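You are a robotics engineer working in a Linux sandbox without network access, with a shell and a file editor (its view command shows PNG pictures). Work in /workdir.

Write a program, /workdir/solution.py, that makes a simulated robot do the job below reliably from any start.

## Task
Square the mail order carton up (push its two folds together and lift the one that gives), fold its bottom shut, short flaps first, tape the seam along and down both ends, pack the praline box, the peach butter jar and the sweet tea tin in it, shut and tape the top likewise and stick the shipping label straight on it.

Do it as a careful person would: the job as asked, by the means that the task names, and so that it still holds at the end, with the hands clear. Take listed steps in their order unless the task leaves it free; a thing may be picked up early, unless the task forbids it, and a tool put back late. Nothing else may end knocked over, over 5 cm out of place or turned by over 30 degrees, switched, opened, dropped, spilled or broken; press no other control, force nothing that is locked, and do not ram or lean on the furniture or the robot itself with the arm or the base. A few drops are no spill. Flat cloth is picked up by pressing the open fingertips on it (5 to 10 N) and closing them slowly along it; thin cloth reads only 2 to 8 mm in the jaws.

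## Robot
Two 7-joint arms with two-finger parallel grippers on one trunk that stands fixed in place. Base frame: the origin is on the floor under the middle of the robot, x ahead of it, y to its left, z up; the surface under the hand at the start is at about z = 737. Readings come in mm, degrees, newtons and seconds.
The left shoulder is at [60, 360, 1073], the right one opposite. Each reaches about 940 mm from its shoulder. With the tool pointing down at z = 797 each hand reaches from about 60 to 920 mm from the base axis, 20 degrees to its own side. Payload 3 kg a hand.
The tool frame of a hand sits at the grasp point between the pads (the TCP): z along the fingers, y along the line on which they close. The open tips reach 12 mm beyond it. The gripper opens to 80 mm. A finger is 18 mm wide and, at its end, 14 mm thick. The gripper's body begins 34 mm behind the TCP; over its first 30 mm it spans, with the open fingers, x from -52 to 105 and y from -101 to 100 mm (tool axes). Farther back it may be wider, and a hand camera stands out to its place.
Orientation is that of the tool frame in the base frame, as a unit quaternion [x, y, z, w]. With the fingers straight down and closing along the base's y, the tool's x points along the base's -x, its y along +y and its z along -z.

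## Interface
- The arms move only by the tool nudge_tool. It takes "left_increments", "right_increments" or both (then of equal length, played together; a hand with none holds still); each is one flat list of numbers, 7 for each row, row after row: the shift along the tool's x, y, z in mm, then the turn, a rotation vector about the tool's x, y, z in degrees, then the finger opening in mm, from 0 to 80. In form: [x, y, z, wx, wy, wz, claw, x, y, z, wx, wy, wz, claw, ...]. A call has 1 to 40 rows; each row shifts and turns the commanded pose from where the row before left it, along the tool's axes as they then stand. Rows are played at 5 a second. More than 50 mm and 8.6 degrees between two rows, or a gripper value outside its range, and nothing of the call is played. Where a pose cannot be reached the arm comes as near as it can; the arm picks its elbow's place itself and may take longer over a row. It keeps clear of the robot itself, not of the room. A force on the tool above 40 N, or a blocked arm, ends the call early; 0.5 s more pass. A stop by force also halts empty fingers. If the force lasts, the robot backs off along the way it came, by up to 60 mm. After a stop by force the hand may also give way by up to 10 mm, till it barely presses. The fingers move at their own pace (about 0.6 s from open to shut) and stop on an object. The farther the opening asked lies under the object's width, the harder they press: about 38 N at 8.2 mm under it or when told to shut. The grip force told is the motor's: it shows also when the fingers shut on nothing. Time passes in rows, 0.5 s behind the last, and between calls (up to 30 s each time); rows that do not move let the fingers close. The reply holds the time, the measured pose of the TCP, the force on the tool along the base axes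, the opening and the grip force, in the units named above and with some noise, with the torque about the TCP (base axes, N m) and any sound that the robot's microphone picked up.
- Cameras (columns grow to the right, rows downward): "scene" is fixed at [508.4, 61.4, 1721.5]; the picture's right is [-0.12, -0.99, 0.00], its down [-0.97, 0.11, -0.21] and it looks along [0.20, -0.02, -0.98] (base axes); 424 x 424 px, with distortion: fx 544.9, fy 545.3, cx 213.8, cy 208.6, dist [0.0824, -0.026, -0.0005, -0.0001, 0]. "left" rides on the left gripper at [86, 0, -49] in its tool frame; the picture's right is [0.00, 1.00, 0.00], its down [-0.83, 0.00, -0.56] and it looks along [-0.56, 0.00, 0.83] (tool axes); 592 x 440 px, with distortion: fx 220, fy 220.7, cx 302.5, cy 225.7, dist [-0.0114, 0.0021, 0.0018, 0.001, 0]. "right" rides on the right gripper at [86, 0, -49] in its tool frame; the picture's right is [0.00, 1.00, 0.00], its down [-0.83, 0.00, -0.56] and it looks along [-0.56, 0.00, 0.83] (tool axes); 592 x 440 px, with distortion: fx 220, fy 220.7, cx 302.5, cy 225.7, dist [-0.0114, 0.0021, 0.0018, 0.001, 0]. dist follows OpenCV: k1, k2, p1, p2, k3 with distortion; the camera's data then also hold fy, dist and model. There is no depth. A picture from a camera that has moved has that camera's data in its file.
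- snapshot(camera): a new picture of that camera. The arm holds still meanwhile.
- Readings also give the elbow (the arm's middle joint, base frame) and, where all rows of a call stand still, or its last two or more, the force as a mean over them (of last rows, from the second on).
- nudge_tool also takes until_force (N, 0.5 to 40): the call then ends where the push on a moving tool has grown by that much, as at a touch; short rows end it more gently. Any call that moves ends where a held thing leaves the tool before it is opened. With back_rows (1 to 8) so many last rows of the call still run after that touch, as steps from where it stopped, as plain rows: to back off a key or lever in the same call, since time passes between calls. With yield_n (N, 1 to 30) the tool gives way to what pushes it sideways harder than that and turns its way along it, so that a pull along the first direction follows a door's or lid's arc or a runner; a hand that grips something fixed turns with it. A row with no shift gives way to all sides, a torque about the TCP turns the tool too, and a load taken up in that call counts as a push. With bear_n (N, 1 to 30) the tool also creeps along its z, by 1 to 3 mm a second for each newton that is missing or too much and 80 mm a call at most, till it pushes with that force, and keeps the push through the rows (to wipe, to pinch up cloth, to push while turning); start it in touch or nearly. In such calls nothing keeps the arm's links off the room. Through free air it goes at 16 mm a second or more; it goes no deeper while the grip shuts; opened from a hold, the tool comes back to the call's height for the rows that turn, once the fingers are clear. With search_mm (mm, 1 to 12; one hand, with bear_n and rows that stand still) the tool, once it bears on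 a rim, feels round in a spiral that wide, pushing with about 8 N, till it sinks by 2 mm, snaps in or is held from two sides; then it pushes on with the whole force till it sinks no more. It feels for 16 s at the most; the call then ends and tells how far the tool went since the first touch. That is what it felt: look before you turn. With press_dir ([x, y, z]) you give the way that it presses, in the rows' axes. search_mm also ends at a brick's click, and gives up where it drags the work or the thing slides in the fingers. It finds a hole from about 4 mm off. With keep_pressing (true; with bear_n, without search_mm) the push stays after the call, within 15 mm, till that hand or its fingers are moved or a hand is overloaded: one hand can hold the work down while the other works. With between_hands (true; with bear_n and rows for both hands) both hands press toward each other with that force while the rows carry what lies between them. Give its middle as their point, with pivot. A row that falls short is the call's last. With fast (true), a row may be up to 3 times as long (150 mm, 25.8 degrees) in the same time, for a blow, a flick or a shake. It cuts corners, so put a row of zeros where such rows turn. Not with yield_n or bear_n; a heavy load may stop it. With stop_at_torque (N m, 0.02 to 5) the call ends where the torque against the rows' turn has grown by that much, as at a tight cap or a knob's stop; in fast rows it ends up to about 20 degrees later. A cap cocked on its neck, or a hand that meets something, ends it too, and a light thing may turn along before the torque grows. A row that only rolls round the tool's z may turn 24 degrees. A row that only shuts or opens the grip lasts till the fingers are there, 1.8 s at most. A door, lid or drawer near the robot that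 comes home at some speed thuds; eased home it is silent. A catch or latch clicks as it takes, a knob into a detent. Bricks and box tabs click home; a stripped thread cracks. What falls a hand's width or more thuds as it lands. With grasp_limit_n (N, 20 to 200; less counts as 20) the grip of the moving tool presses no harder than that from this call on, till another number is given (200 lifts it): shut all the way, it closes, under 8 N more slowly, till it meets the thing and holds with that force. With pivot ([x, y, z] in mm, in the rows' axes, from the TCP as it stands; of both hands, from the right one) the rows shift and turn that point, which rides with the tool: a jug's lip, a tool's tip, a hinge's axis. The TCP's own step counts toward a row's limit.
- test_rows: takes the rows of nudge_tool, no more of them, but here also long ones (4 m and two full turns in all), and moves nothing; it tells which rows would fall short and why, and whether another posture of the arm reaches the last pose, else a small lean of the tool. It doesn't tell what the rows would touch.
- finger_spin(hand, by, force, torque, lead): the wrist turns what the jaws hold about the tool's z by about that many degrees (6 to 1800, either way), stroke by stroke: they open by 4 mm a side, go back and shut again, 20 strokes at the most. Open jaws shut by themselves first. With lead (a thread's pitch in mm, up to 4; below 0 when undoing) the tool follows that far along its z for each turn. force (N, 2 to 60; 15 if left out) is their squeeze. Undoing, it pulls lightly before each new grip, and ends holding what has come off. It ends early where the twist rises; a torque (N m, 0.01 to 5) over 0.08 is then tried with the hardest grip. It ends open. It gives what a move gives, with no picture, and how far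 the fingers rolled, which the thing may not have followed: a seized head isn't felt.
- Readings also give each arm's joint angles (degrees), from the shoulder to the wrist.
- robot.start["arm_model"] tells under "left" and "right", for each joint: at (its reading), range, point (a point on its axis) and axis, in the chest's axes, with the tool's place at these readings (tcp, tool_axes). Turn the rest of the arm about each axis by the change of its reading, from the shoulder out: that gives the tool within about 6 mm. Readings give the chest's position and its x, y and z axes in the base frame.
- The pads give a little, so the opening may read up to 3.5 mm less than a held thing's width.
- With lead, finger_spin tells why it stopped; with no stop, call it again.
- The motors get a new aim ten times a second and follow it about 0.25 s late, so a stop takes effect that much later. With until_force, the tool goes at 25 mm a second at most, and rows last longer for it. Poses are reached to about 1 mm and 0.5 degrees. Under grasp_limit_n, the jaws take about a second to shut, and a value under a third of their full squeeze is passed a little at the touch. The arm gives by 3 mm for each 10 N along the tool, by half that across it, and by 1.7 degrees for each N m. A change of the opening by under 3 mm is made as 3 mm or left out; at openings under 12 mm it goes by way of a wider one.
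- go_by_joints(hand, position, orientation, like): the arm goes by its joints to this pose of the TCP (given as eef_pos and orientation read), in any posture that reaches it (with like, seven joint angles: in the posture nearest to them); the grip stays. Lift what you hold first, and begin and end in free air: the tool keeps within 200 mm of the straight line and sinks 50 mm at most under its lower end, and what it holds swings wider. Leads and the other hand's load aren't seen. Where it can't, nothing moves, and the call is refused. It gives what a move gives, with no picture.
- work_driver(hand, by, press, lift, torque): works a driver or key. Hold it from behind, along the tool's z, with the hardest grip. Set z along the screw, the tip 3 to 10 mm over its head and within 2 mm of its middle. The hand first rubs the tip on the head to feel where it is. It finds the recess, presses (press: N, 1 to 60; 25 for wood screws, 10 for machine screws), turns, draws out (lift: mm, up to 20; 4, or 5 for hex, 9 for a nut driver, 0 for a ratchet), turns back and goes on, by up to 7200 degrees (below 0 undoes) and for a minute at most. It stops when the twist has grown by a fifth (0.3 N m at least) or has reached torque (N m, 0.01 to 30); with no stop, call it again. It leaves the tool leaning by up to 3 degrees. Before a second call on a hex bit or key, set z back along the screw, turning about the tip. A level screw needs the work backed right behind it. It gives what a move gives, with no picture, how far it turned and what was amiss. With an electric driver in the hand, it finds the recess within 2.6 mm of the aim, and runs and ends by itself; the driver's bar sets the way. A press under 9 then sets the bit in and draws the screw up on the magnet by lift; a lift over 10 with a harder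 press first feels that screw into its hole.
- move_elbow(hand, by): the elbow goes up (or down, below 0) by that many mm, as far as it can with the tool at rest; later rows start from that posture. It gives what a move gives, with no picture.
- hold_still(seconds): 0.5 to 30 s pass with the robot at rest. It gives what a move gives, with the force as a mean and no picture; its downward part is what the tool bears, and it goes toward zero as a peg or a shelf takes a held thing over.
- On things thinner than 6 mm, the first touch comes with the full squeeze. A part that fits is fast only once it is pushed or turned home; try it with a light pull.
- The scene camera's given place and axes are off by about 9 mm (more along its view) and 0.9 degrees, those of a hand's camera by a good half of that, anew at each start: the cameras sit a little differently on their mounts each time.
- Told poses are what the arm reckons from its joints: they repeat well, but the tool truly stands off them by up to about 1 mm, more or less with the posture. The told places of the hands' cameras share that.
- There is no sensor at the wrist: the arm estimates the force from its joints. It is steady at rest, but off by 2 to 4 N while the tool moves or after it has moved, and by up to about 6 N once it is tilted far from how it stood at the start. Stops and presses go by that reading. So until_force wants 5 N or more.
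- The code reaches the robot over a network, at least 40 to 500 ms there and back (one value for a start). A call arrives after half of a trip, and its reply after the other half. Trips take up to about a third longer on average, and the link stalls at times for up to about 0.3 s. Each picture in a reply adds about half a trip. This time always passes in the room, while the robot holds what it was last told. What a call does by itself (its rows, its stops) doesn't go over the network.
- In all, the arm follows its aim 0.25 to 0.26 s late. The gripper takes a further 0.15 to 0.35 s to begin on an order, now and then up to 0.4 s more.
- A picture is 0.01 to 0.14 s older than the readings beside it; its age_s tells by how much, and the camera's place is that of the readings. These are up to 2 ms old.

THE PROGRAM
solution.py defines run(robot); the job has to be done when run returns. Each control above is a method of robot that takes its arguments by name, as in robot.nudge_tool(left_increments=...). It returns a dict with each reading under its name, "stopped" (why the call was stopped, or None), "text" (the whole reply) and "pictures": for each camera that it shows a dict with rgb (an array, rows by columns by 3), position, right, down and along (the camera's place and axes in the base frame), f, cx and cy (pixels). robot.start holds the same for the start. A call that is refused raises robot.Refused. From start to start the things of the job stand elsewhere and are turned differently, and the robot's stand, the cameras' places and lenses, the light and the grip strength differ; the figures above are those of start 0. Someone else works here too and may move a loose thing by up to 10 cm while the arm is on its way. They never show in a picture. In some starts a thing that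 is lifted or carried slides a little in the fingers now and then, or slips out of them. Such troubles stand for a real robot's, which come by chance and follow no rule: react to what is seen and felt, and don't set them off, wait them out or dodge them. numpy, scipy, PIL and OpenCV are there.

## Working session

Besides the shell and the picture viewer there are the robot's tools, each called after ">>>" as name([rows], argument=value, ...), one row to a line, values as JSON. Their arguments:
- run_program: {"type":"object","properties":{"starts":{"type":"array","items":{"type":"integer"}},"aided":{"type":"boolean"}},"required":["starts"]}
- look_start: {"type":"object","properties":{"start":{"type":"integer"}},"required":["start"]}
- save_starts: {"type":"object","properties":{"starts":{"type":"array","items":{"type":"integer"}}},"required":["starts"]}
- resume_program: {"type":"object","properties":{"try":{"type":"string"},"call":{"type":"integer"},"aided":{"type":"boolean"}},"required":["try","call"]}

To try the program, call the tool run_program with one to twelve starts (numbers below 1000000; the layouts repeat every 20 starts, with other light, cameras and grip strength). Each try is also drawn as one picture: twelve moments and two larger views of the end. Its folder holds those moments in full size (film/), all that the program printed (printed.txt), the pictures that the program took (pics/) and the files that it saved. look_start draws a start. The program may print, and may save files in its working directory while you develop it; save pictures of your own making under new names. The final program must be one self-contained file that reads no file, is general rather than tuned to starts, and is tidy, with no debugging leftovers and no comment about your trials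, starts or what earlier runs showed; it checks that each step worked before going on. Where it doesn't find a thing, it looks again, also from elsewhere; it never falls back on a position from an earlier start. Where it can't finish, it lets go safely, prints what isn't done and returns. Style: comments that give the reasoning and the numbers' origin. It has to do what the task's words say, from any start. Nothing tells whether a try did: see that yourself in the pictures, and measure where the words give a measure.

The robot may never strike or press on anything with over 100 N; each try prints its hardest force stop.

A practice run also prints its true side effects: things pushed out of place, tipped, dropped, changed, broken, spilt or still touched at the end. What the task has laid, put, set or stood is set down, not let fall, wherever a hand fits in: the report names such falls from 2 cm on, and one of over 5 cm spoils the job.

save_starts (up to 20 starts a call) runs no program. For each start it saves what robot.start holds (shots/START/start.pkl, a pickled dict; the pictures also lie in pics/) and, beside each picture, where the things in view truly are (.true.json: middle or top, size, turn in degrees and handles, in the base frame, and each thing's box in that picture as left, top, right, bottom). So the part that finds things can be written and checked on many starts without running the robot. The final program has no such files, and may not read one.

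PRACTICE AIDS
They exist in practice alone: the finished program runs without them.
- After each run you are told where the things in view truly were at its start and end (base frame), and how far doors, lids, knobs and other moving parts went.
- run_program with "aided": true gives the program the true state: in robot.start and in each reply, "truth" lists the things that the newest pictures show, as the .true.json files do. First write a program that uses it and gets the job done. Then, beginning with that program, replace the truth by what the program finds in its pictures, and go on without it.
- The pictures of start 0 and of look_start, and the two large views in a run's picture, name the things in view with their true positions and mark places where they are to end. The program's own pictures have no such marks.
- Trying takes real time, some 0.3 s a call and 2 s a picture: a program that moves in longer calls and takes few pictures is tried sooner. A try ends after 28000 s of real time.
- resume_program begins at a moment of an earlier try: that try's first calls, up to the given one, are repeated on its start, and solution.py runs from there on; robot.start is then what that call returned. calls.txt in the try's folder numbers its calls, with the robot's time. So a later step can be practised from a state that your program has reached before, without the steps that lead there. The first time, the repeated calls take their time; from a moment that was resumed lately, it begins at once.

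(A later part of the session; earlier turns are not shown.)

```bash
cd /workdir && ls && ls prog tools && wc -l prog/* && cat tools/build.py && cat prog/dev.py
```

```text
exp
pics
prog
runs
shots
solution.py
src
start0
tmp
tools
prog:
10_geometry.py
20_arms.py
30_vision.py
35_things.py
40_job.py
dev.py

tools:
build.py
dv.py
ed.py
ikx.py
last.sh
mock.py
mock2.py
plan.py
rep.py
sheet.py
tab.py
vis.py
  134 prog/10_geometry.py
  153 prog/20_arms.py
  284 prog/30_vision.py
  222 prog/35_things.py
  705 prog/40_job.py
  109 prog/dev.py
 1607 total
"""build.py [final] [last=N] [cheat=1] [resume=RUN:STAGE]"""
import sys,glob,pickle,zlib,base64
A=dict(a.split('=') if '=' in a else (a,1) for a in sys.argv[1:])
src=''.join(open(f).read() for f in sorted(glob.glob('/workdir/prog/[0-9]*.py')))
if 'final' not in A:
    R=None
    if 'resume' in A:
        run,st=A['resume'].split(':'); s=pickle.load(open(f'/workdir/runs/{run}/dev.pkl','rb'))['stages'][int(st)]; print('resume',run,'call',s[1]); R=base64.b64encode(zlib.compress(pickle.dumps(s))).decode()
    src+=open('/workdir/prog/dev.py').read()+f"MOCK=None; LAST={A.get('last',99)}; CHEAT={A.get('cheat',0)}; RESUME={R!r}\n"
    if 'extra' in A: src+=open(A['extra']).read()
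open('/workdir/solution.py','w').write(src)


# ---------------------------------------------------------------- development only
import pickle, traceback, base64, zlib, time
SGN=1; LOG=open('log.txt','w')
def log(*a):
    print(*[np.round(x,1).tolist() if isinstance(x,(np.ndarray,float)) else x for x in a],file=LOG,flush=True)
class Spy:
    def __init__(s,robot,n):
        s.r=robot; s.start=robot.start; s.Refused=robot.Refused; s.n=n; s.truth={}; s.hist=[]; s.job=None; s.last={}; s.npic=0; s.take(robot.start)
    def take(s,r):
        s.now={t['name'].replace('mail order carton ','').replace('mail order ',''):t for t in r.get('truth',[])}; s.truth.update(s.now)
    def state(s):
        T=s.now; g=lambda k:('%.0f'%T[k]['now'] if k in T else '?')
        if not T: return ''
        o='w%s'%g('left wall')
        for e in('bottom','top'): o+=' %s[%s]'%(e[0],' '.join(g(f'{w} {e} flap') for w in('left','right','front','back')))
        if 'inside' in T: o+=' in%s y%.0f'%(np.int_(T['inside']['top']).tolist(),T['inside']['yaw'])
        return o
    def events(s,r,where):
        # in-hand slides and things that move by themselves
        if 'left_eef_pos' not in r: return
        for k,t in s.now.items():
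            if not any(x in k for x in('praline','jar','tin','gun','feeder','shipping')): continue
            c=np.array(t['centre']); key=k,0
            for h in BOTH:
                n=NAME[h]; p=np.array(r[n+'_eef_pos'])
                if r[n+'_grip_force']>8 and np.linalg.norm(c-p)<70: c=(c-p)@Rotation.from_quat(r[n+'_orientation']).as_matrix(); key=k,h; break
            old=s.last.get(k)
            if old and old[0]==key:
                if np.linalg.norm(c-old[1])<(4 if 'ship' not in k else 30): continue
                log('!!',s.n,where,k,'in hand' if key[1] else 'moved',c-old[1],'tilt',t.get('tilt'))
            s.last[k]=key,c
    def __getattr__(s,name):
        def f(**k):
            r=getattr(s.r,name)(**k); s.n+=1; s.take(r)
            st=[x for x in traceback.extract_stack()[:-1] if hasattr(Job,x.name)]
            where=f'{st[-1].name}:{st[-1].lineno}' if st else ''
            if name=='snapshot': s.npic+=1
            elif name=='test_rows':
                if any('fall short' in x for x in r): log(f'#{s.n}',where,r['text'][:200])
            else:
                o=f"#{s.n} {where} {name[:2]} t{r['time_s']:.0f} "
                for h in BOTH:
                    n=NAME[h]; o+=f"{n[0]}{np.int_(np.round(np.array(r[n+'_eef_pos'])-s.job.arms.aim[h].p)).tolist()}F{np.int_(np.round(r[n+'_contact_force'])).tolist()}w{r[n+'_grip_width']:.0f} "
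                ex={k[:28]:str(v)[:110] for k,v in r.items() if not(k.startswith(('left_','right_','chest','stopped in')) or 'joints allow' in k or k in('stops so far','text','time_s','truth','pictures','arm_model')) and v}
                log((o+s.state()).replace(', ',','),ex or '')
            s.events(r,where)
            s.hist.append((s.n,where,name,{k:v for k,v in r.items() if k!='pictures'}))
            return r
        return f
def run(robot):
    first,n0,state=pickle.loads(zlib.decompress(base64.b64decode(RESUME))) if RESUME else (0,0,None)
    spy=Spy(robot,n0); job=spy.job=Job(spy); shots=[]; fits=[]; stages={}
    def pk(p): return None if p is None else (type(p).__name__,{k:v for k,v in vars(p).items()})
    def unpk(d):
        if d is None: return None
        p=object.__new__(globals()[d[0]]); vars(p).update(d[1]); return p
    things=('praline','jar','tin','gun','label'); places=('flat','edge','spot','tube','box')
    if state:
        job.table_z=state['z']; job.arms.mounts=state['mounts']
        for k in places: setattr(job,k,unpk(state[k]))
        for k in things: getattr(job,k).place=unpk(state[k])
        job.on_table=[getattr(job,k) for k in state['on']]
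    pic=Arms.picture
    def picture(s,hand):
        v=pic(s,hand); v.index=len(shots)
        if not MOCK: shots.append(dict(hand=hand,tool=tuple(v.tool),mount=s.mounts[hand],call=spy.n,truth=spy.now,pic=dict(position=v.told_position,right=v.told_axes[:,0],down=v.told_axes[:,1],along=v.told_axes[:,2],f=v.focal[0],fy=v.focal[1],cx=v.middle[0],cy=v.middle[1],dist=v.dist)))
        return v
    Arms.picture=picture
    def truth_of(views):
        T={}
        for v in views: T.update(shots[v.index]['truth'])
        return T
    def wrapfit(cls,name):
        old=getattr(cls,name)
        def f(s,views,*a,**k):
            t=time.time(); p,sup=old(s,views,*a,**k); T=truth_of(views); o=''
            if cls is Carton:
                o=f"c{p.corner:.0f} {[round(x) for x in p.angles.values()]}"
                if 'inside' in T:
                    w=next((T[k]['now'] for k in('left wall','right wall') if k in T),90); mid=np.array(T['inside']['top'])+np.sign(cos(T['inside']['yaw']))*SGN*71.7*cos(w)*p.ex; e=p.local(mid)[:2]; o+=f" err{np.round(e,1).tolist()} {wrap(T['inside']['yaw']-p.yaw,180):.1f}"
                    spy.now=T; o+=' '+spy.state()
                    if CHEAT and (np.linalg.norm(e)>4 or sup<.25):
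                        p=Carton(Place([*mid[:2],p.origin[2]],wrap(T['inside']['yaw'],180)),s.hinge,s.angles.values()); o+=f' CHEAT s{sup:.2f}'; sup=1
            elif cls is Tube:
                o=f"a{p.angle:.1f}"
                if 'carton' in T: o+=f" err{np.round(p.local(np.array(T['carton']['centre']))[:2],1).tolist()} {wrap(T['carton']['yaw']+90-p.yaw):.1f} wall {T.get('left wall',T.get('right wall',{})).get('now')}"
            nm=cls.__name__ if cls is not Shape else next((k for k in things if getattr(job,k).shape is s),'shape')
            if nm in things:
                t_=next((v for k_,v in T.items() if getattr(job,nm).name in k_),None)
                if t_: o=f"err{np.round(p.local(np.array(t_['centre']))[:2],1).tolist()} {wrap(t_['yaw']-p.yaw,90):.1f} tilt{t_['tilt']}"
            log('  FIT',nm,[v.index for v in views],p.origin,float(p.yaw),f's{sup:.2f}',o,f'{time.time()-t:.1f}s')
            fits.append(dict(kind=nm,views=[v.index for v in views],guess=pk(s) if cls is not Shape else None,args=(a,k),got=pk(p),sup=sup,stage=stage))
            return p,sup
        setattr(cls,name,f)
    if MOCK: MOCK(globals(),job)
    else: wrapfit(Carton,'fitted'); wrapfit(Tube,'fitted'); wrapfit(Shape,'find')
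    try:
        for stage in range(first,min(LAST+1,len(STEPS))):
            stages[stage]=(stage,spy.n,dict(z=job.table_z,mounts=job.arms.mounts,on=[k for k in things if getattr(job,k) in job.on_table],**{k:pk(getattr(job,k)) for k in places},**{k:pk(getattr(job,k).place) for k in things}))
            log('== STAGE',stage,STEPS[stage][1],'call',spy.n)
            getattr(job,STEPS[stage][1])()
        log('== DONE')
    except Exception as e:
        log('== FAILED',repr(e)[:200],[f'{x.name}:{x.lineno}' for x in traceback.extract_tb(e.__traceback__)][1:])
        if not MOCK:
            for h in BOTH: job.arms.picture(h)
    pickle.dump(dict(hist=spy.hist,shots=shots,fits=fits,stages=stages,mounts=job.arms.mounts),open('dev.pkl','wb'))
```

```bash
cd /workdir && cat prog/10_geometry.py prog/20_arms.py
```

```text
import functools
import itertools
from collections import namedtuple

import cv2
import numpy as np
from scipy.optimize import least_squares, minimize
from scipy.spatial.transform import Rotation

# ======================================================================================
# Geometry (mm, degrees, newtons; base frame unless said otherwise)
# ======================================================================================

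LEFT, RIGHT = 1, -1                     # a hand is named by the sign of its side
BOTH = (LEFT, RIGHT)
NAME = {LEFT: "left", RIGHT: "right"}
UP = np.array([0.0, 0.0, 1.0])


class Trouble(Exception):
    """A step did not work out; the text says what is amiss."""


class Slipped(Trouble):
    """A held thing has left the fingers."""


def cos(degrees):
    return np.cos(np.radians(degrees))


def sin(degrees):
    return np.sin(np.radians(degrees))


def unit(v):
    return np.asarray(v, float) / np.linalg.norm(v, axis=-1, keepdims=True)


def wrap(angle, period=360):
    """The equivalent angle nearest to zero."""
    return (angle + period / 2) % period - period / 2


def heading(yaw):
    return np.array([cos(yaw), sin(yaw), 0.0])


def turn(axis, degrees):
    return Rotation.from_rotvec(unit(axis) * degrees, degrees=True).as_matrix()


def axes(z, x):
    """The tool orientation with the fingers along z and the camera on the side of x."""
    z = unit(z)
    x = unit(x - z * (x @ z))
    return np.column_stack([x, np.cross(z, x), z])


def steps(start, end, most):
    """Even steps from start to end, both included, none longer than most."""
    return np.linspace(start, end, int(np.ceil(abs(end - start) / most)) + 1)


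class Pose(namedtuple("Pose", "p R opening", defaults=[None])):
    """A TCP position and orientation, with the finger opening (None leaves it as it is)."""

    def moved(self, shift):
        return self._replace(p=self.p + shift)

    def raised(self, height):
        return self.moved(height * UP)

    def backed(self, distance):
        return self.moved(-distance * self.R[:, 2])

    def opened(self, opening):
        return self._replace(opening=opening)


class Place:
    """A level frame on the table. Calling it turns local coordinates into a base point."""

    def __init__(self, origin, yaw):
        self.origin, self.yaw = np.array(origin, float), float(yaw)
        self.ex, self.ey = heading(yaw), heading(yaw + 90)
        self.R = np.column_stack([self.ex, self.ey, UP])

    def __call__(self, x, y, z):
        return self.origin + self.R @ [x, y, z]

    def local(self, points):
        return (points - self.origin) @ self.R

    def shifted(self, x, y, yaw=0):
        return Place(self(x, y, 0), self.yaw + yaw)

    def toward(self, other, fraction):
        return Place(self.origin + fraction * (other.origin - self.origin), self.yaw + fraction * (other.yaw - self.yaw))

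    def pose(self, local):
        return Pose(self(*local.p), self.R @ local.R, local.opening)


class Block(namedtuple("Block", "centre R half")):
    """A cuboid: an obstacle for the hands and for the line of sight."""

    def posed(self, origin, R):
        return Block(origin + R @ self.centre, R @ self.R, self.half)

    def gap(self, points):
        """The least distance of the points from the block; negative if one is inside."""
        beyond = abs((points - self.centre) @ self.R) - self.half
        return (np.linalg.norm(np.maximum(beyond, 0), axis=-1) + np.minimum(beyond.max(-1), 0)).min(-1)

    def hides(self, points, eye):
        start, ray = (points - self.centre) @ self.R, (eye - points) @ self.R + 1e-9
        a, b = ((s * (self.half - 0.3) - start) / ray for s in BOTH)    # its own edges stay visible
        return np.maximum(np.minimum(a, b).max(-1), 0) < np.maximum(a, b).min(-1)

    def edges(self):
        corners = np.array(list(itertools.product(BOTH, repeat=3)))
        return [self.centre + np.array(pair) * self.half @ self.R.T
                for pair in itertools.combinations(corners, 2) if np.sum(pair[0] != pair[1]) == 1]

    def skin(self):
        """Points on its surface, about 12 mm apart."""
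        grid = np.array(list(itertools.product(*(steps(-1, 1, 12 / h) for h in self.half))))
        return self.centre + grid[abs(grid).max(1) == 1] * self.half @ self.R.T


def block(xs, ys, zs):
    low, high = np.sort(np.array([xs, ys, zs], float)).T
    return Block((low + high) / 2, np.eye(3), (high - low) / 2)


# ======================================================================================
# The arms
# ======================================================================================

TIP = 12                                # the fingertips reach this far beyond the TCP
FINGER_HALF = 8.75                      # half a finger's width at its tip
CAMERA = np.array([86.0, 0.0, -49.0])   # a hand camera's place in its tool frame ...
CAMERA_SLANT = 34.2                     # ... and the angle between its view and the fingers

# The hand's body in the tool frame: palm, its wider back, wrist, plug, camera and its bracket.
HAND_BODY = np.vstack([part.skin() for part in (
    block((-21, 21), (-101, 101), (-34, -55)), block((-31, 31), (-101, 101), (-55, -110)),
    block((-48, 48), (-48, 48), (-110, -200)), block((-52, -28), (-18, 18), (-48, -88)),
    block((72, 108), (-20, 20), (-44, -80)), block((28, 72), (-15, 15), (-60, -100)))])


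@functools.cache
def finger_points(opening):
    """Points in the two fingers, which thicken from their tips to the palm, in the tool frame."""
    return np.array([(x * (FINGER_HALF + back / 26), side * (opening / 2 + y * (14 + 0.26 * back)), TIP - back)
                     for back in range(47) for side in BOTH for x in steps(-1, 1, 0.5) for y in steps(0, 1, 0.25)])


def hand_points(pose):
    return pose.p + np.vstack([HAND_BODY, finger_points(pose.opening)]) @ pose.R.T


def tip_at(point, R, opening=0, edge=0):
    """The pose that brings the fingertips to a point: their middle (edge 0), their edge on the
    camera's side (1) or their other edge (-1)."""
    return Pose(point - R @ [edge * FINGER_HALF, 0, TIP], R, opening)


def leaning(place, hand, lean, pitch=0, camera=1):
    """Fingers down, the wrist leaning to the hand's own side (lean) and toward the robot
    (pitch); the camera is on the outer side (1) or on the inner one (-1)."""
    side = hand * place.ey
    return turn(place.ey, -pitch) @ axes(-UP * cos(lean) - side * sin(lean), camera * side)


def viewpoint(hand, target, azimuth, slant, distance):
    """The pose from which the hand's camera looks at the target. The azimuth of the camera runs
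    from straight ahead (0) over the hand's own side to the robot (180); slant is off vertical."""
    out, tilt = heading(hand * azimuth), slant - CAMERA_SLANT
    R = axes(-UP * cos(tilt) - out * sin(tilt), out)
    return Pose(target + distance * (UP * cos(slant) + out * sin(slant)) - R @ CAMERA, R, 80)


class Arms:
    """Moves the hands through absolute poses, and keeps the newest readings."""

    def __init__(self, robot):
        self.robot, self.reply = robot, robot.start
        self.aim = {hand: self.pose(hand).opened(80) for hand in BOTH}     # the commanded poses
        self.mounts = {hand: np.zeros(6) for hand in BOTH}
        self.heard = ""

    def read(self, hand, reading):
        return np.array(self.reply[f"{NAME[hand]}_{reading}"], float)

    def pose(self, hand):
        return Pose(self.read(hand, "eef_pos"), Rotation.from_quat(self.read(hand, "orientation")).as_matrix(),
                    float(self.read(hand, "grip_width")))

    def call(self, control, **arguments):
        self.reply = getattr(self.robot, control)(**arguments)
        self.heard += str(self.reply.get("heard") or "")

    def resync(self, hands=BOTH):
        """Count further moves from where the hands really are."""
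        for hand in hands:
            self.aim[hand] = self.pose(hand).opened(self.aim[hand].opening)

    def rows(self, paths, step, spin):
        """The rows that lead the hands through their paths in step, and the aims they end at."""
        paths = {hand: [path] if isinstance(path, Pose) else path for hand, path in paths.items()}
        rows, aim = {hand: [] for hand in paths}, dict(self.aim)
        for i in range(max(map(len, paths.values()))):
            goals = {hand: path[min(i, len(path) - 1)] for hand, path in paths.items()}
            legs = {hand: (goal.p - aim[hand].p, Rotation.from_matrix(aim[hand].R.T @ goal.R).as_rotvec(degrees=True))
                    for hand, goal in goals.items()}
            n = int(max(max(np.linalg.norm(d) / step, np.linalg.norm(w) / spin) for d, w in legs.values()) - 1e-6) + 1
            for hand, (shift, spun) in legs.items():
                R, opening = aim[hand].R, aim[hand].opening if goals[hand].opening is None else goals[hand].opening
                for _ in range(n):
                    rows[hand].append([*(shift @ R / n), *(spun / n), opening])
                    R = R @ Rotation.from_rotvec(spun / n, degrees=True).as_matrix()
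                aim[hand] = goals[hand].opened(opening)
        return {f"{NAME[hand]}_increments": np.array(r, float) for hand, r in rows.items()}, aim

    def move(self, paths, step=40, spin=8, **options):
        """Lead each hand through its pose or list of poses, by at most step mm and spin degrees
        a row (0.2 s). With until_force, tell whether something was touched."""
        rows, self.aim = self.rows(paths, step, spin)
        self.heard = ""
        for first in range(0, max(map(len, rows.values())), 40):
            self.call("nudge_tool", **{key: r[first:first + 40].ravel().tolist() for key, r in rows.items()}, **options)
            short = [hand for hand in paths if any(key.startswith(f"{NAME[hand]} hand out of reach") for key in self.reply)]
            stopped = self.reply["stopped"]
            if stopped:
                self.resync()                   # a stop drops the commands of both hands
                if "left the tool" in stopped:
                    raise Slipped(stopped)
                if "until_force" in options:
                    return True
                raise Trouble(stopped)
            if short:
                self.resync(short)
                raise Trouble(f"the {NAME[short[0]]} hand cannot get there")
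        return False

    def reaches(self, hand, path):
        rows, _ = self.rows({hand: path}, 1000, 90)
        answer = self.robot.test_rows(**{key: r.ravel().tolist() for key, r in rows.items()})
        return not any("fall short" in key for key in answer)

    def grip(self, hand, opening, **options):
        """Open or shut the fingers; gives the width at which they stop."""
        self.move({hand: [self.aim[hand].opened(opening)] * 3}, **options)
        return self.pose(hand).opening

    def wait(self, seconds):
        self.call("hold_still", seconds=seconds)

    def settle(self, hands):
        """Let free hands come to rest, so that pictures are sharp and aims are true."""
        self.wait(0.5)
        self.resync(hands)

    def mend_posture(self, hand):
        """The elbow wanders off over many moves until joints meet their limits; bring it back."""
        joints = self.read(hand, "joint angles")
        if abs(joints[2] - 5) > 25:
            aim, like = self.aim[hand], [10, 20, 5, 100, -10, 60, joints[6]]
            try:
                self.call("go_by_joints", hand=NAME[hand], position=aim.p.tolist(), like=[float(q) for q in like],
                          orientation=Rotation.from_matrix(aim.R).as_quat().tolist())
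            except self.robot.Refused:
                pass

    def picture(self, hand):
        picture = self.robot.snapshot(camera=NAME[hand])["pictures"][NAME[hand]]
        return View(picture, hand, self.pose(hand), self.mounts[hand])

    def look(self, paths):
        """Bring free hands to their viewpoints and take a picture with each."""
        self.move(paths, 48, 8.4)
        for hand in paths:
            self.mend_posture(hand)
        self.settle(paths)
        return [self.picture(hand) for hand in paths]
```

```bash
cd /workdir && sed -n 1,370p prog/40_job.py
```

```text
# ======================================================================================
# The job
# ======================================================================================

TABLE_HEIGHT = 737                      # as told; the survey measures it
ROLLER = np.array([142.3, -50.8, 29.0])     # the gun's roller, in the middle of the tape

# The gun is held at the front end of its handle, near its centre of mass, or it would droop.
GUN_GRIP = Pose(np.array([-30.0, -17.0, 23.0]), axes(-UP * cos(15) + heading(0) * sin(15), heading(180)), 44)


class Job:
    def __init__(self, robot):
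        self.arms = Arms(robot)
        self.move = self.arms.move
        self.praline, self.jar, self.tin = self.goods = praline_box(), butter_jar(), tea_tin()
        self.gun, self.label = tape_gun(), label_on_feeder()
        self.on_table = [self.label, self.gun, *self.goods]
        self.table_z = TABLE_HEIGHT
        self.views = []                 # the survey's pictures
        self.flat = self.edge = self.spot = self.tube = self.box = None

    # ---------------------------------------------------------------------------------
    # Looking
    # ---------------------------------------------------------------------------------

    def survey(self):
        """Look at the table from five sides, calibrate the cameras and find everything."""
        for shift in (0, 100, -100):
            for azimuth, slant, distance in ((180, 25, 430), (205, 52, 340), (140, 35, 300), (45, 38, 290), (90, 15, 320)):
                self.views += self.arms.look({h: viewpoint(h, np.array([665, h * 240 - 60 + shift, TABLE_HEIGHT + 20]),
                                                           azimuth, slant, distance) for h in BOTH})
            views = self.views = self.views[-10:]
            mounts = calibrate(views, TABLE_HEIGHT)
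            if mounts is None:
                continue
            self.arms.mounts = mounts
            self.table_z = np.mean([thing.shape.find(views, TABLE_HEIGHT + 3, free_height=True)[0].origin[2]
                                    for thing in (self.label, self.gun)])
            self.flat, flat_support = FLAT_CARTON.find(views, self.table_z)
            self.edge, edge_support = TABLE_EDGE.find(views, self.table_z)
            if all([self.spot_thing(thing, views) for thing in self.on_table]) and flat_support > 0.25 and edge_support > 0.4:
                return
        raise Trouble("not everything could be found on the table")

    def spot_thing(self, thing, views, near=None):
        place, support = thing.shape.find(views, self.table_z, near)
        if support > thing.least_support:
            if thing.place is not None and thing in self.goods:     # keep the same one of its like sides ahead
                period = {self.praline: 180, self.tin: 90, self.jar: 1e-3}[thing]
                place = Place(place.origin, thing.place.yaw + wrap(place.yaw - thing.place.yaw, period))
            thing.place = place
        return support > thing.least_support

    def seek(self, thing):
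        """Find a thing that is no longer where it was, from further and further away."""
        hand = LEFT if thing.place.origin[1] > self.spot.origin[1] else RIGHT
        target = np.minimum(thing.place.origin, [700, np.inf, np.inf])
        for distance in (400, 500):
            views = [view for azimuth in (170, 130, 90) for view in self.arms.look({hand: viewpoint(hand, target, azimuth, 30, distance)})]
            if self.spot_thing(thing, views):
                return
        raise Trouble(f"the {thing.name} cannot be found")

    def watching(self, hand, azimuth=105):
        """The pose from which a hand looks at the carton; it is clear of every flap."""
        place, height = (self.box, self.box.hinge - 30) if self.box else (self.spot, 100)
        return viewpoint(hand, place(0, 0, height), azimuth, 42, 360)

    def parked(self, hand):
        return self.watching(hand).moved(hand * 90 * self.spot.ey - 50 * self.spot.ex)

    def see_box(self, expected=None, hands=BOTH):
        """Measure the carton's place and its flaps' angles, which should be about as expected."""
        guess = self.box if expected is None else Carton(self.box, self.box.hinge, expected, self.box.corner)
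        views = []
        for azimuth, reach, leeway in ((105, 20, 28), (150, 48, 90)):
            views += self.arms.look({hand: self.watching(hand, azimuth) for hand in hands})
            box, support = guess.fitted(views, reach, leeway)
            if support > 0.25:
                self.box = box
                return box
        raise Trouble("the carton cannot be made out")

    def see_tube(self, hands):
        target = self.tube(-40, -20, 50)
        views = self.arms.look({hand: viewpoint(hand, target, 135, 48, 380) for hand in hands})
        self.tube, support = self.tube.fitted(views)
        return support

    def back_off(self):
        """Let go and draw both hands out of the way."""
        for hand in BOTH:
            self.arms.resync()
            pose = self.arms.aim[hand].opened(min(80, self.arms.pose(hand).opening + 12))
            if pose.p[2] < self.table_z + 300:
                clear = pose.backed(45)
                self.move({hand: [pose, pose, pose, clear, clear.raised(max(0, self.table_z + 320 - clear.p[2]))]}, 20)

    # ---------------------------------------------------------------------------------
    # Picking things up
    # ---------------------------------------------------------------------------------

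    def clearance(self, points, but):
        return min(solid.gap(points) for thing in self.on_table if thing is not but for solid in thing.solids())

    def grasps(self, good, for_packing):
        """Grasps in a good's own frame. For packing it is held by its very top, since the palm
        is wider than the carton and stays above the rim. The low praline box only gets down to
        the floor when it is held off-centre and hangs at a slant."""
        height = good.size[2]
        if good is self.praline:
            styles = [(-25, 0, 25)] + ([] if for_packing else [(x, d, p) for x in (0, -20, 20, -35, 35) for d in (8, -5) for p in (0, 20, -20)])
        else:
            styles = [(0, 4, 0)] if for_packing else [(0, d, p) for d in (8, 0) for p in (0, 14, -14, 28, -28, 42, -42)]
        for yaw in range(0, 360, {self.praline: 180, self.tin: 90, self.jar: 30}[good]):
            x = heading(yaw)
            for offset, depth, pitch in styles:
                yield Pose(offset * x + (height - depth) * UP, axes(-UP * cos(pitch) + x * sin(pitch), x), 62)

    def ease(self, hand, pose, but):
        """The least margin (mm) of a pose: clear of other things, the camera within the last
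        joint's range of turn, and the wrist's centre within its 719 mm from the shoulder. By the
        arm model that centre lies 210 mm behind the TCP and 88 mm off the tool's axis."""
        arm, z = pose.backed(210).p - [60, hand * 360, 1073], pose.R[:, 2]
        camera = wrap(hand * np.degrees(np.arctan2(pose.R[1, 0], pose.R[0, 0]) - np.arctan2(arm[1], arm[0])) - 125)
        margin = min(719 - np.linalg.norm(arm - 88 * unit(arm - z * (arm @ z))), 163 - abs(camera)) / 2
        return min(margin, self.clearance(hand_points(pose), but)) if margin > 0 else margin

    def good_grasps(self, good, place, for_packing, margin=1.5):
        """The feasible (hand, grasp) pairs for a good at this place; easy, deep and upright ones first."""
        rated = [(min(ease, 12) - 4 * grasp.R[2, 2] - 0.3 * grasp.p[2] - 0.05 * np.linalg.norm(grasp.p[:2]), hand, grasp)
                 for hand in BOTH if hand * self.spot.local(place.origin)[1] > -160 for grasp in self.grasps(good, for_packing)
                 if (ease := self.ease(hand, place.pose(grasp), good)) > margin]
        return [(hand, grasp) for _, hand, grasp in sorted(rated, key=lambda r: -r[0])]

    def over(self, pose):
        """The pose at travelling height, above the carton's flaps."""
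        return pose.raised(self.table_z + (300 if self.box else 220) - pose.p[2])

    def take(self, thing, choose, width, squeeze):
        """Grip a thing; choose() gives the hand and the grasp for it where it now is. Someone may
        have moved it meanwhile, so it is looked at again from right above."""
        for _ in range(6):
            hand, grasp = choose()
            pose = thing.place.pose(grasp)
            views = self.arms.look({hand: [self.over(self.arms.aim[hand]), self.over(pose), pose.raised(120)]})
            if not self.spot_thing(thing, views, thing.place):
                self.move({hand: self.over(pose)})
                self.seek(thing)
                continue
            planned, pose = pose, thing.place.pose(grasp)
            if np.linalg.norm(pose.p - planned.p) > 8:
                continue
            self.move({hand: pose.raised(40)}, 25)
            if not self.move({hand: pose}, 5, until_force=10):
                if abs(self.arms.grip(hand, 0, grasp_limit_n=squeeze) - width) < 6:
                    return hand, grasp
                self.arms.grip(hand, grasp.opening)
            self.move({hand: pose.raised(120)}, 25)
        raise Trouble(f"the {thing.name} cannot be gripped")

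    # ---------------------------------------------------------------------------------
    # Making room
    # ---------------------------------------------------------------------------------

    def make_room(self):
        """Choose where the carton is worked on, and set aside the goods that are in the way.

        The spot is at the table's edge, where both arms reach its far end. The hands need
        165 mm to its left before they are above the feeder, and 250 mm to its right."""
        fixed = np.vstack([solid.skin() for thing in (self.label, self.gun) for solid in thing.solids()])
        room = [block((-200, x), ys, (-500, 500)) for x, ys in ((200, (-110, 110)), (115, (-290, 200)), (-10, (-370, 232)))]
        self.spot = min((self.edge.shifted(105, y) for y in steps(-600, 600, 5)),
                        key=lambda spot: abs(spot.origin[1] - 0.4 * self.flat.origin[1]) - 5 * min(0, *(part.gap(spot.local(fixed)) for part in room)))
        swept = [(self.spot, (-140, 200), (-130, 135), 0),      # the carton while it is turned
                 (self.spot, (-140, 115), (-280, 135), 0),      # ... and while it is squared
                 (self.spot, (-145, 100), (-292, 200), 48),     # the palms beside it
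                 (self.spot, (-66, -18), (-372, 234), 48),      # the cameras
                 (self.gun.place, (-85, 10), (-128, 94), 0)]    # the palm over the gun
        for fraction in steps(0, 1, 0.34):                      # the right palm and camera, the left fingers
            place = self.flat.toward(self.spot.shifted(-17, -70), fraction)
            swept += [(place, (-122, 122), (-172, 172), 0), (place, (-55, 5), (-200, 200), 0), (place, (-130, 80), (-200, 200), 48)]
        zones = [block(xs, ys, (lowest or -100, 500)).posed(place.origin, place.R) for place, xs, ys, lowest in swept]
        for good in (self.tin, self.jar, self.praline):
            for _ in range(3):
                if self.out_of_the_way(good, good.place, zones, 0) and self.good_grasps(good, good.place, True, 5):
                    break
                try:
                    self.set_aside(good, zones)
                except Slipped:
                    self.back_off()
                    self.seek(good)

    @staticmethod
    def out_of_the_way(good, place, solids, margin):
        points = good.solids(place)[0].skin()
        return all(solid.gap(points) > margin for solid in solids)

    def free_places(self, good, zones):
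        """Places on bare table from which a good can be packed later, the nearest first."""
        others = [solid for thing in self.on_table if thing is not good for solid in thing.solids()]
        bare = [view.tint(wood) for view in self.views]
        length, width, _ = good.size / 2 + 12
        places = [Place(self.spot(x, y, 0), good.place.yaw + spun)
                  for x in steps(-65, 160, 15) for y in steps(-600, 600, 15)
                  for spun in (0, 30, -30, 60, -60)]
        for place in sorted(places, key=lambda p: np.linalg.norm(p.origin - good.place.origin) + abs(p.yaw - good.place.yaw)):
            if any(solid.gap(place.origin[None]) < 25 for solid in zones + others):
                continue
            foot = place.origin + patch(-length, length, -width, width, 0) @ place.R.T
            shown = sum(view.sample(mask, foot) for view, mask in zip(self.views, bare)) > 1.5
            under_it = abs(good.place.local(foot))[:, :2] < good.size[:2] / 2 + 15
            if (np.mean(shown | under_it.all(1)) > 0.97 and self.edge.local(foot)[:, 0].min() > 0
                    and self.out_of_the_way(good, place, zones, 5) and self.out_of_the_way(good, place, others, 22)
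                    and self.good_grasps(good, place, True, 12)):
                yield place

    def set_aside(self, good, zones):
        goal = None

        def choose():
            nonlocal goal
            grasps = self.good_grasps(good, good.place, False)
            for goal in self.free_places(good, zones):
                for hand, grasp in grasps:
                    start, end = good.place.pose(grasp), goal.pose(grasp)
                    if self.ease(hand, end, good) > 2 and self.arms.reaches(hand, [self.over(start), start, end]):
                        return hand, grasp
            raise Trouble(f"there is no room for the {good.name}")

        hand, grasp = self.take(good, choose, 47, 20)
        start, end = good.place.pose(grasp).opened(0), goal.pose(grasp).opened(0)
        way = [Place(good.place.origin + f * (goal.origin - good.place.origin) + 15 * UP, good.place.yaw + f * (goal.yaw - good.place.yaw))
               for f in steps(0.1, 1, 0.1)]
        free = all(self.clearance(np.vstack([good.solids(place)[0].skin(), hand_points(place.pose(grasp))]), good) > 4 for place in way)
        lift = 20 if free else 95
        self.move({hand: [start.raised(lift), end.raised(lift), end.raised(12)]}, 20, 5)
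        self.move({hand: end}, 4, until_force=10)
        self.arms.grip(hand, grasp.opening)
        good.place = goal
        if not self.spot_thing(good, self.arms.look({hand: [end.raised(30).opened(None), end.raised(120).opened(None)]}), goal):
            self.seek(good)
        self.move({hand: [self.over(self.arms.aim[hand]), self.parked(hand)]})

    # ---------------------------------------------------------------------------------
    # Squaring the carton up
    # ---------------------------------------------------------------------------------

    @staticmethod
    def at_folds(poses, lean=5):
        """Paths for both hands that hold the tube by its folds, from (place, angle, squeeze)."""
        left, right = [], []
        for place, angle, squeeze in poses:
            left.append(tip_at(place(-25, 100 - squeeze, 3.5), leaning(place, LEFT, lean), 24, -1))
            right.append(tip_at(place(-25, squeeze - 100 - 140 * cos(angle), 3 + 140 * sin(angle)),
                                leaning(place, RIGHT, np.interp(angle, [20, 52], [lean, -10])), 24, -1))
        return {LEFT: left, RIGHT: right}

    def open_carton(self):
        """Draw the flat carton to the table's edge, so that its lower flap sticks out 32 mm and can
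        be pinched later. Then push the two folds together and lift the right one, which swings up
        about the end of the long wall that lies on the table.

        Fingers that lean over the carton keep it flat, and the hands clear of its neighbours;
        fingers that lean away from it open it."""
        place, goal = self.flat.shifted(0, 70), self.spot.shifted(-17, 0)
        apart = {hand: path[0] for hand, path in self.at_folds([(place, 2, -10)], -20).items()}
        views = self.arms.look({hand: pose.raised(140) for hand, pose in apart.items()})
        if np.linalg.norm(FLAT_CARTON.find(views, self.table_z, self.flat)[0].origin - self.flat.origin) > 8:
            raise Trouble("the flat carton has been moved")
        self.move({hand: pose.raised(12) for hand, pose in apart.items()}, 16)
        self.arms.settle(BOTH)
        self.move(apart, 5)
        self.move(self.at_folds([(place, 2, 5)], -20), 4)
        self.move(self.at_folds([(place.toward(goal, f), 2, 5) for f in steps(0, 1, 0.1)], -20), 8)
        self.move(self.at_folds([(goal, 2, -4)], -20), 4)
        self.move(self.at_folds([(goal, 2, -4)]), spin=5)
        self.move(self.at_folds([(goal, 2, 12)]), 3)
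        # The arms give about 1 mm for 1.8 N: the squeeze goes from 22 N to 6 N as the tube opens.
        self.move(self.at_folds([(goal, a, np.interp(a, [15, 27, 39, 50], [12, 9, 6, 4])) for a in np.r_[steps(2, 16, 1.2), steps(18, 52, 2.6)]]))
        self.move(self.at_folds([(goal, a, (a - 28) / 6) for a in steps(52, 28, 3.4)]))
        self.move(self.at_folds([(goal, 28, -12)]), 3)
        self.move({hand: self.arms.aim[hand].moved(hand * 10 * goal.ey + 160 * UP) for hand in BOTH})
        self.tube = Tube(goal, 24)
        if self.see_tube(BOTH) < 0.2 or self.tube.angle < 14:
            raise Trouble("the carton did not open")

    def square_carton(self):
        """Hold the lower flap and push the right wall up. Creases spring back by about 45 degrees,
        so the wall is taken well past upright and held there."""
        tube = self.tube
        pinch = Pose(tube(-106, 0, 2), axes(tube.ex, -tube.ey), 26)
        below = leaning(tube, RIGHT, 0)

        def at_wall(angle, away=0):
            if angle < 90:      # under the fold
                return tip_at(tube(0, -103 - away - 140 * cos(angle), 140 * sin(angle) - 14 - away), below, 24, -1)
            return tip_at(tube(0, -100 - 125 * cos(angle) - 3.5 * sin(angle), 3.5 + 125 * sin(angle) - 3.5 * cos(angle)), below, 24, -1)

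        start = at_wall(tube.angle, 11)
        self.move({LEFT: [Pose(tube(-190, 100, 150), axes(tube.ex - UP - 0.5 * tube.ey, UP), 26), pinch.backed(38)],
                   RIGHT: [start.raised(200), start.raised(60)]})
        self.move({LEFT: pinch, RIGHT: start}, 10)
        if not 1.5 < self.arms.grip(LEFT, 0, grasp_limit_n=30) < 6:
            raise Trouble("the carton's flap is not in the fingers")
        angle, furthest = tube.angle - 4, 134
        for _ in range(5):
            self.move({RIGHT: [at_wall(a) for a in steps(angle, furthest, 3.5)]})
            self.arms.wait(8)
            angle = 68
            self.move({RIGHT: [at_wall(a) for a in steps(furthest, angle, 7)] + [at_wall(angle).raised(120)]})
            self.tube = Tube(tube, 86)
            if self.see_tube([RIGHT]) > 0.2 and self.tube.angle > 86.5:
                return
            furthest = min(furthest + 1 + 0.8 * (90 - self.tube.angle), 152)
            self.move({RIGHT: [at_wall(angle).raised(120)]})
        raise Trouble("the carton does not stay square")

    def stand_carton_up(self):
        """Take the tube by its upper flap, let it swing under the hand and stand it on the spot,
        bottom up, the seam pointing away from the robot."""
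        tube, spot = self.tube, self.spot
        self.arms.grip(LEFT, 30)
        upper = Pose(tube(-108, -2 * HALF_WIDTH * cos(tube.angle), SKIN + 2 * HALF_WIDTH), axes(tube.ex, tube.ey), 30)
        self.move({LEFT: [self.arms.aim[LEFT].backed(38), upper.backed(42)._replace(R=axes(tube.ex, UP)), upper.backed(42)],
                   RIGHT: self.parked(RIGHT).moved(-60 * spot.ey)})
        self.move({LEFT: upper}, 15)
        if not 1.5 < self.arms.grip(LEFT, 0) < 6:
            raise Trouble("the carton's flap is not in the fingers")
        down = Pose(spot(9, HALF_WIDTH, BOTTOM_UP + 57), axes(-UP, -spot.ex), 0)
        self.move({LEFT: [upper.raised(60).opened(0), down.raised(70)]}, 20, 6)
        self.arms.wait(1)
        self.move({LEFT: down.raised(5)}, 6)
        self.move({LEFT: down}, 2)
        self.arms.grip(LEFT, 20)
        self.move({LEFT: down.raised(80).opened(20)}, 20)
        self.box = Carton(spot, BOTTOM_UP)
        self.see_box()

    # ---------------------------------------------------------------------------------
    # Folding the flaps
    # ---------------------------------------------------------------------------------

    def nearer_hand(self):
        return LEFT if self.box(HALF_LENGTH, 0, 0)[1] > 0 else RIGHT

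    def crease_short_flap(self, hand, which, aside, orientation):
        """Fold a short flap a little past flat by its edge; it then rests at about 50 degrees."""
        flap, start = self.box.flap(which, aside), self.box.angles[which]

        def pressing(angle):
            R = turn(self.box.ey, -np.interp(angle, [0, 50], [8, 0]) if which == FAR else 0) @ orientation
            return tip_at(flap.by_edge(angle), R, 0, -np.sign(R[2, 0]))

        self.move({hand: [pressing(start).raised(90), pressing(start).raised(15)]})
        self.move({hand: pressing(start)}, 4)
        self.move({hand: [pressing(a) for a in steps(start, 100, 3.5)]})
        self.arms.wait(2)
        self.move({hand: [pressing(a) for a in (80, 65, 50)] + [pressing(48).raised(25)]}, 10)
        self.move({hand: pressing(48).raised(70)})

    def fold_bottom(self):
        """The empty carton is too light to be pushed sideways, so its flaps are steered by their
        edges from above, or held in a pinch."""
        hand = self.nearer_hand()
        for which in (NEAR, FAR):
            for _ in range(3):
```

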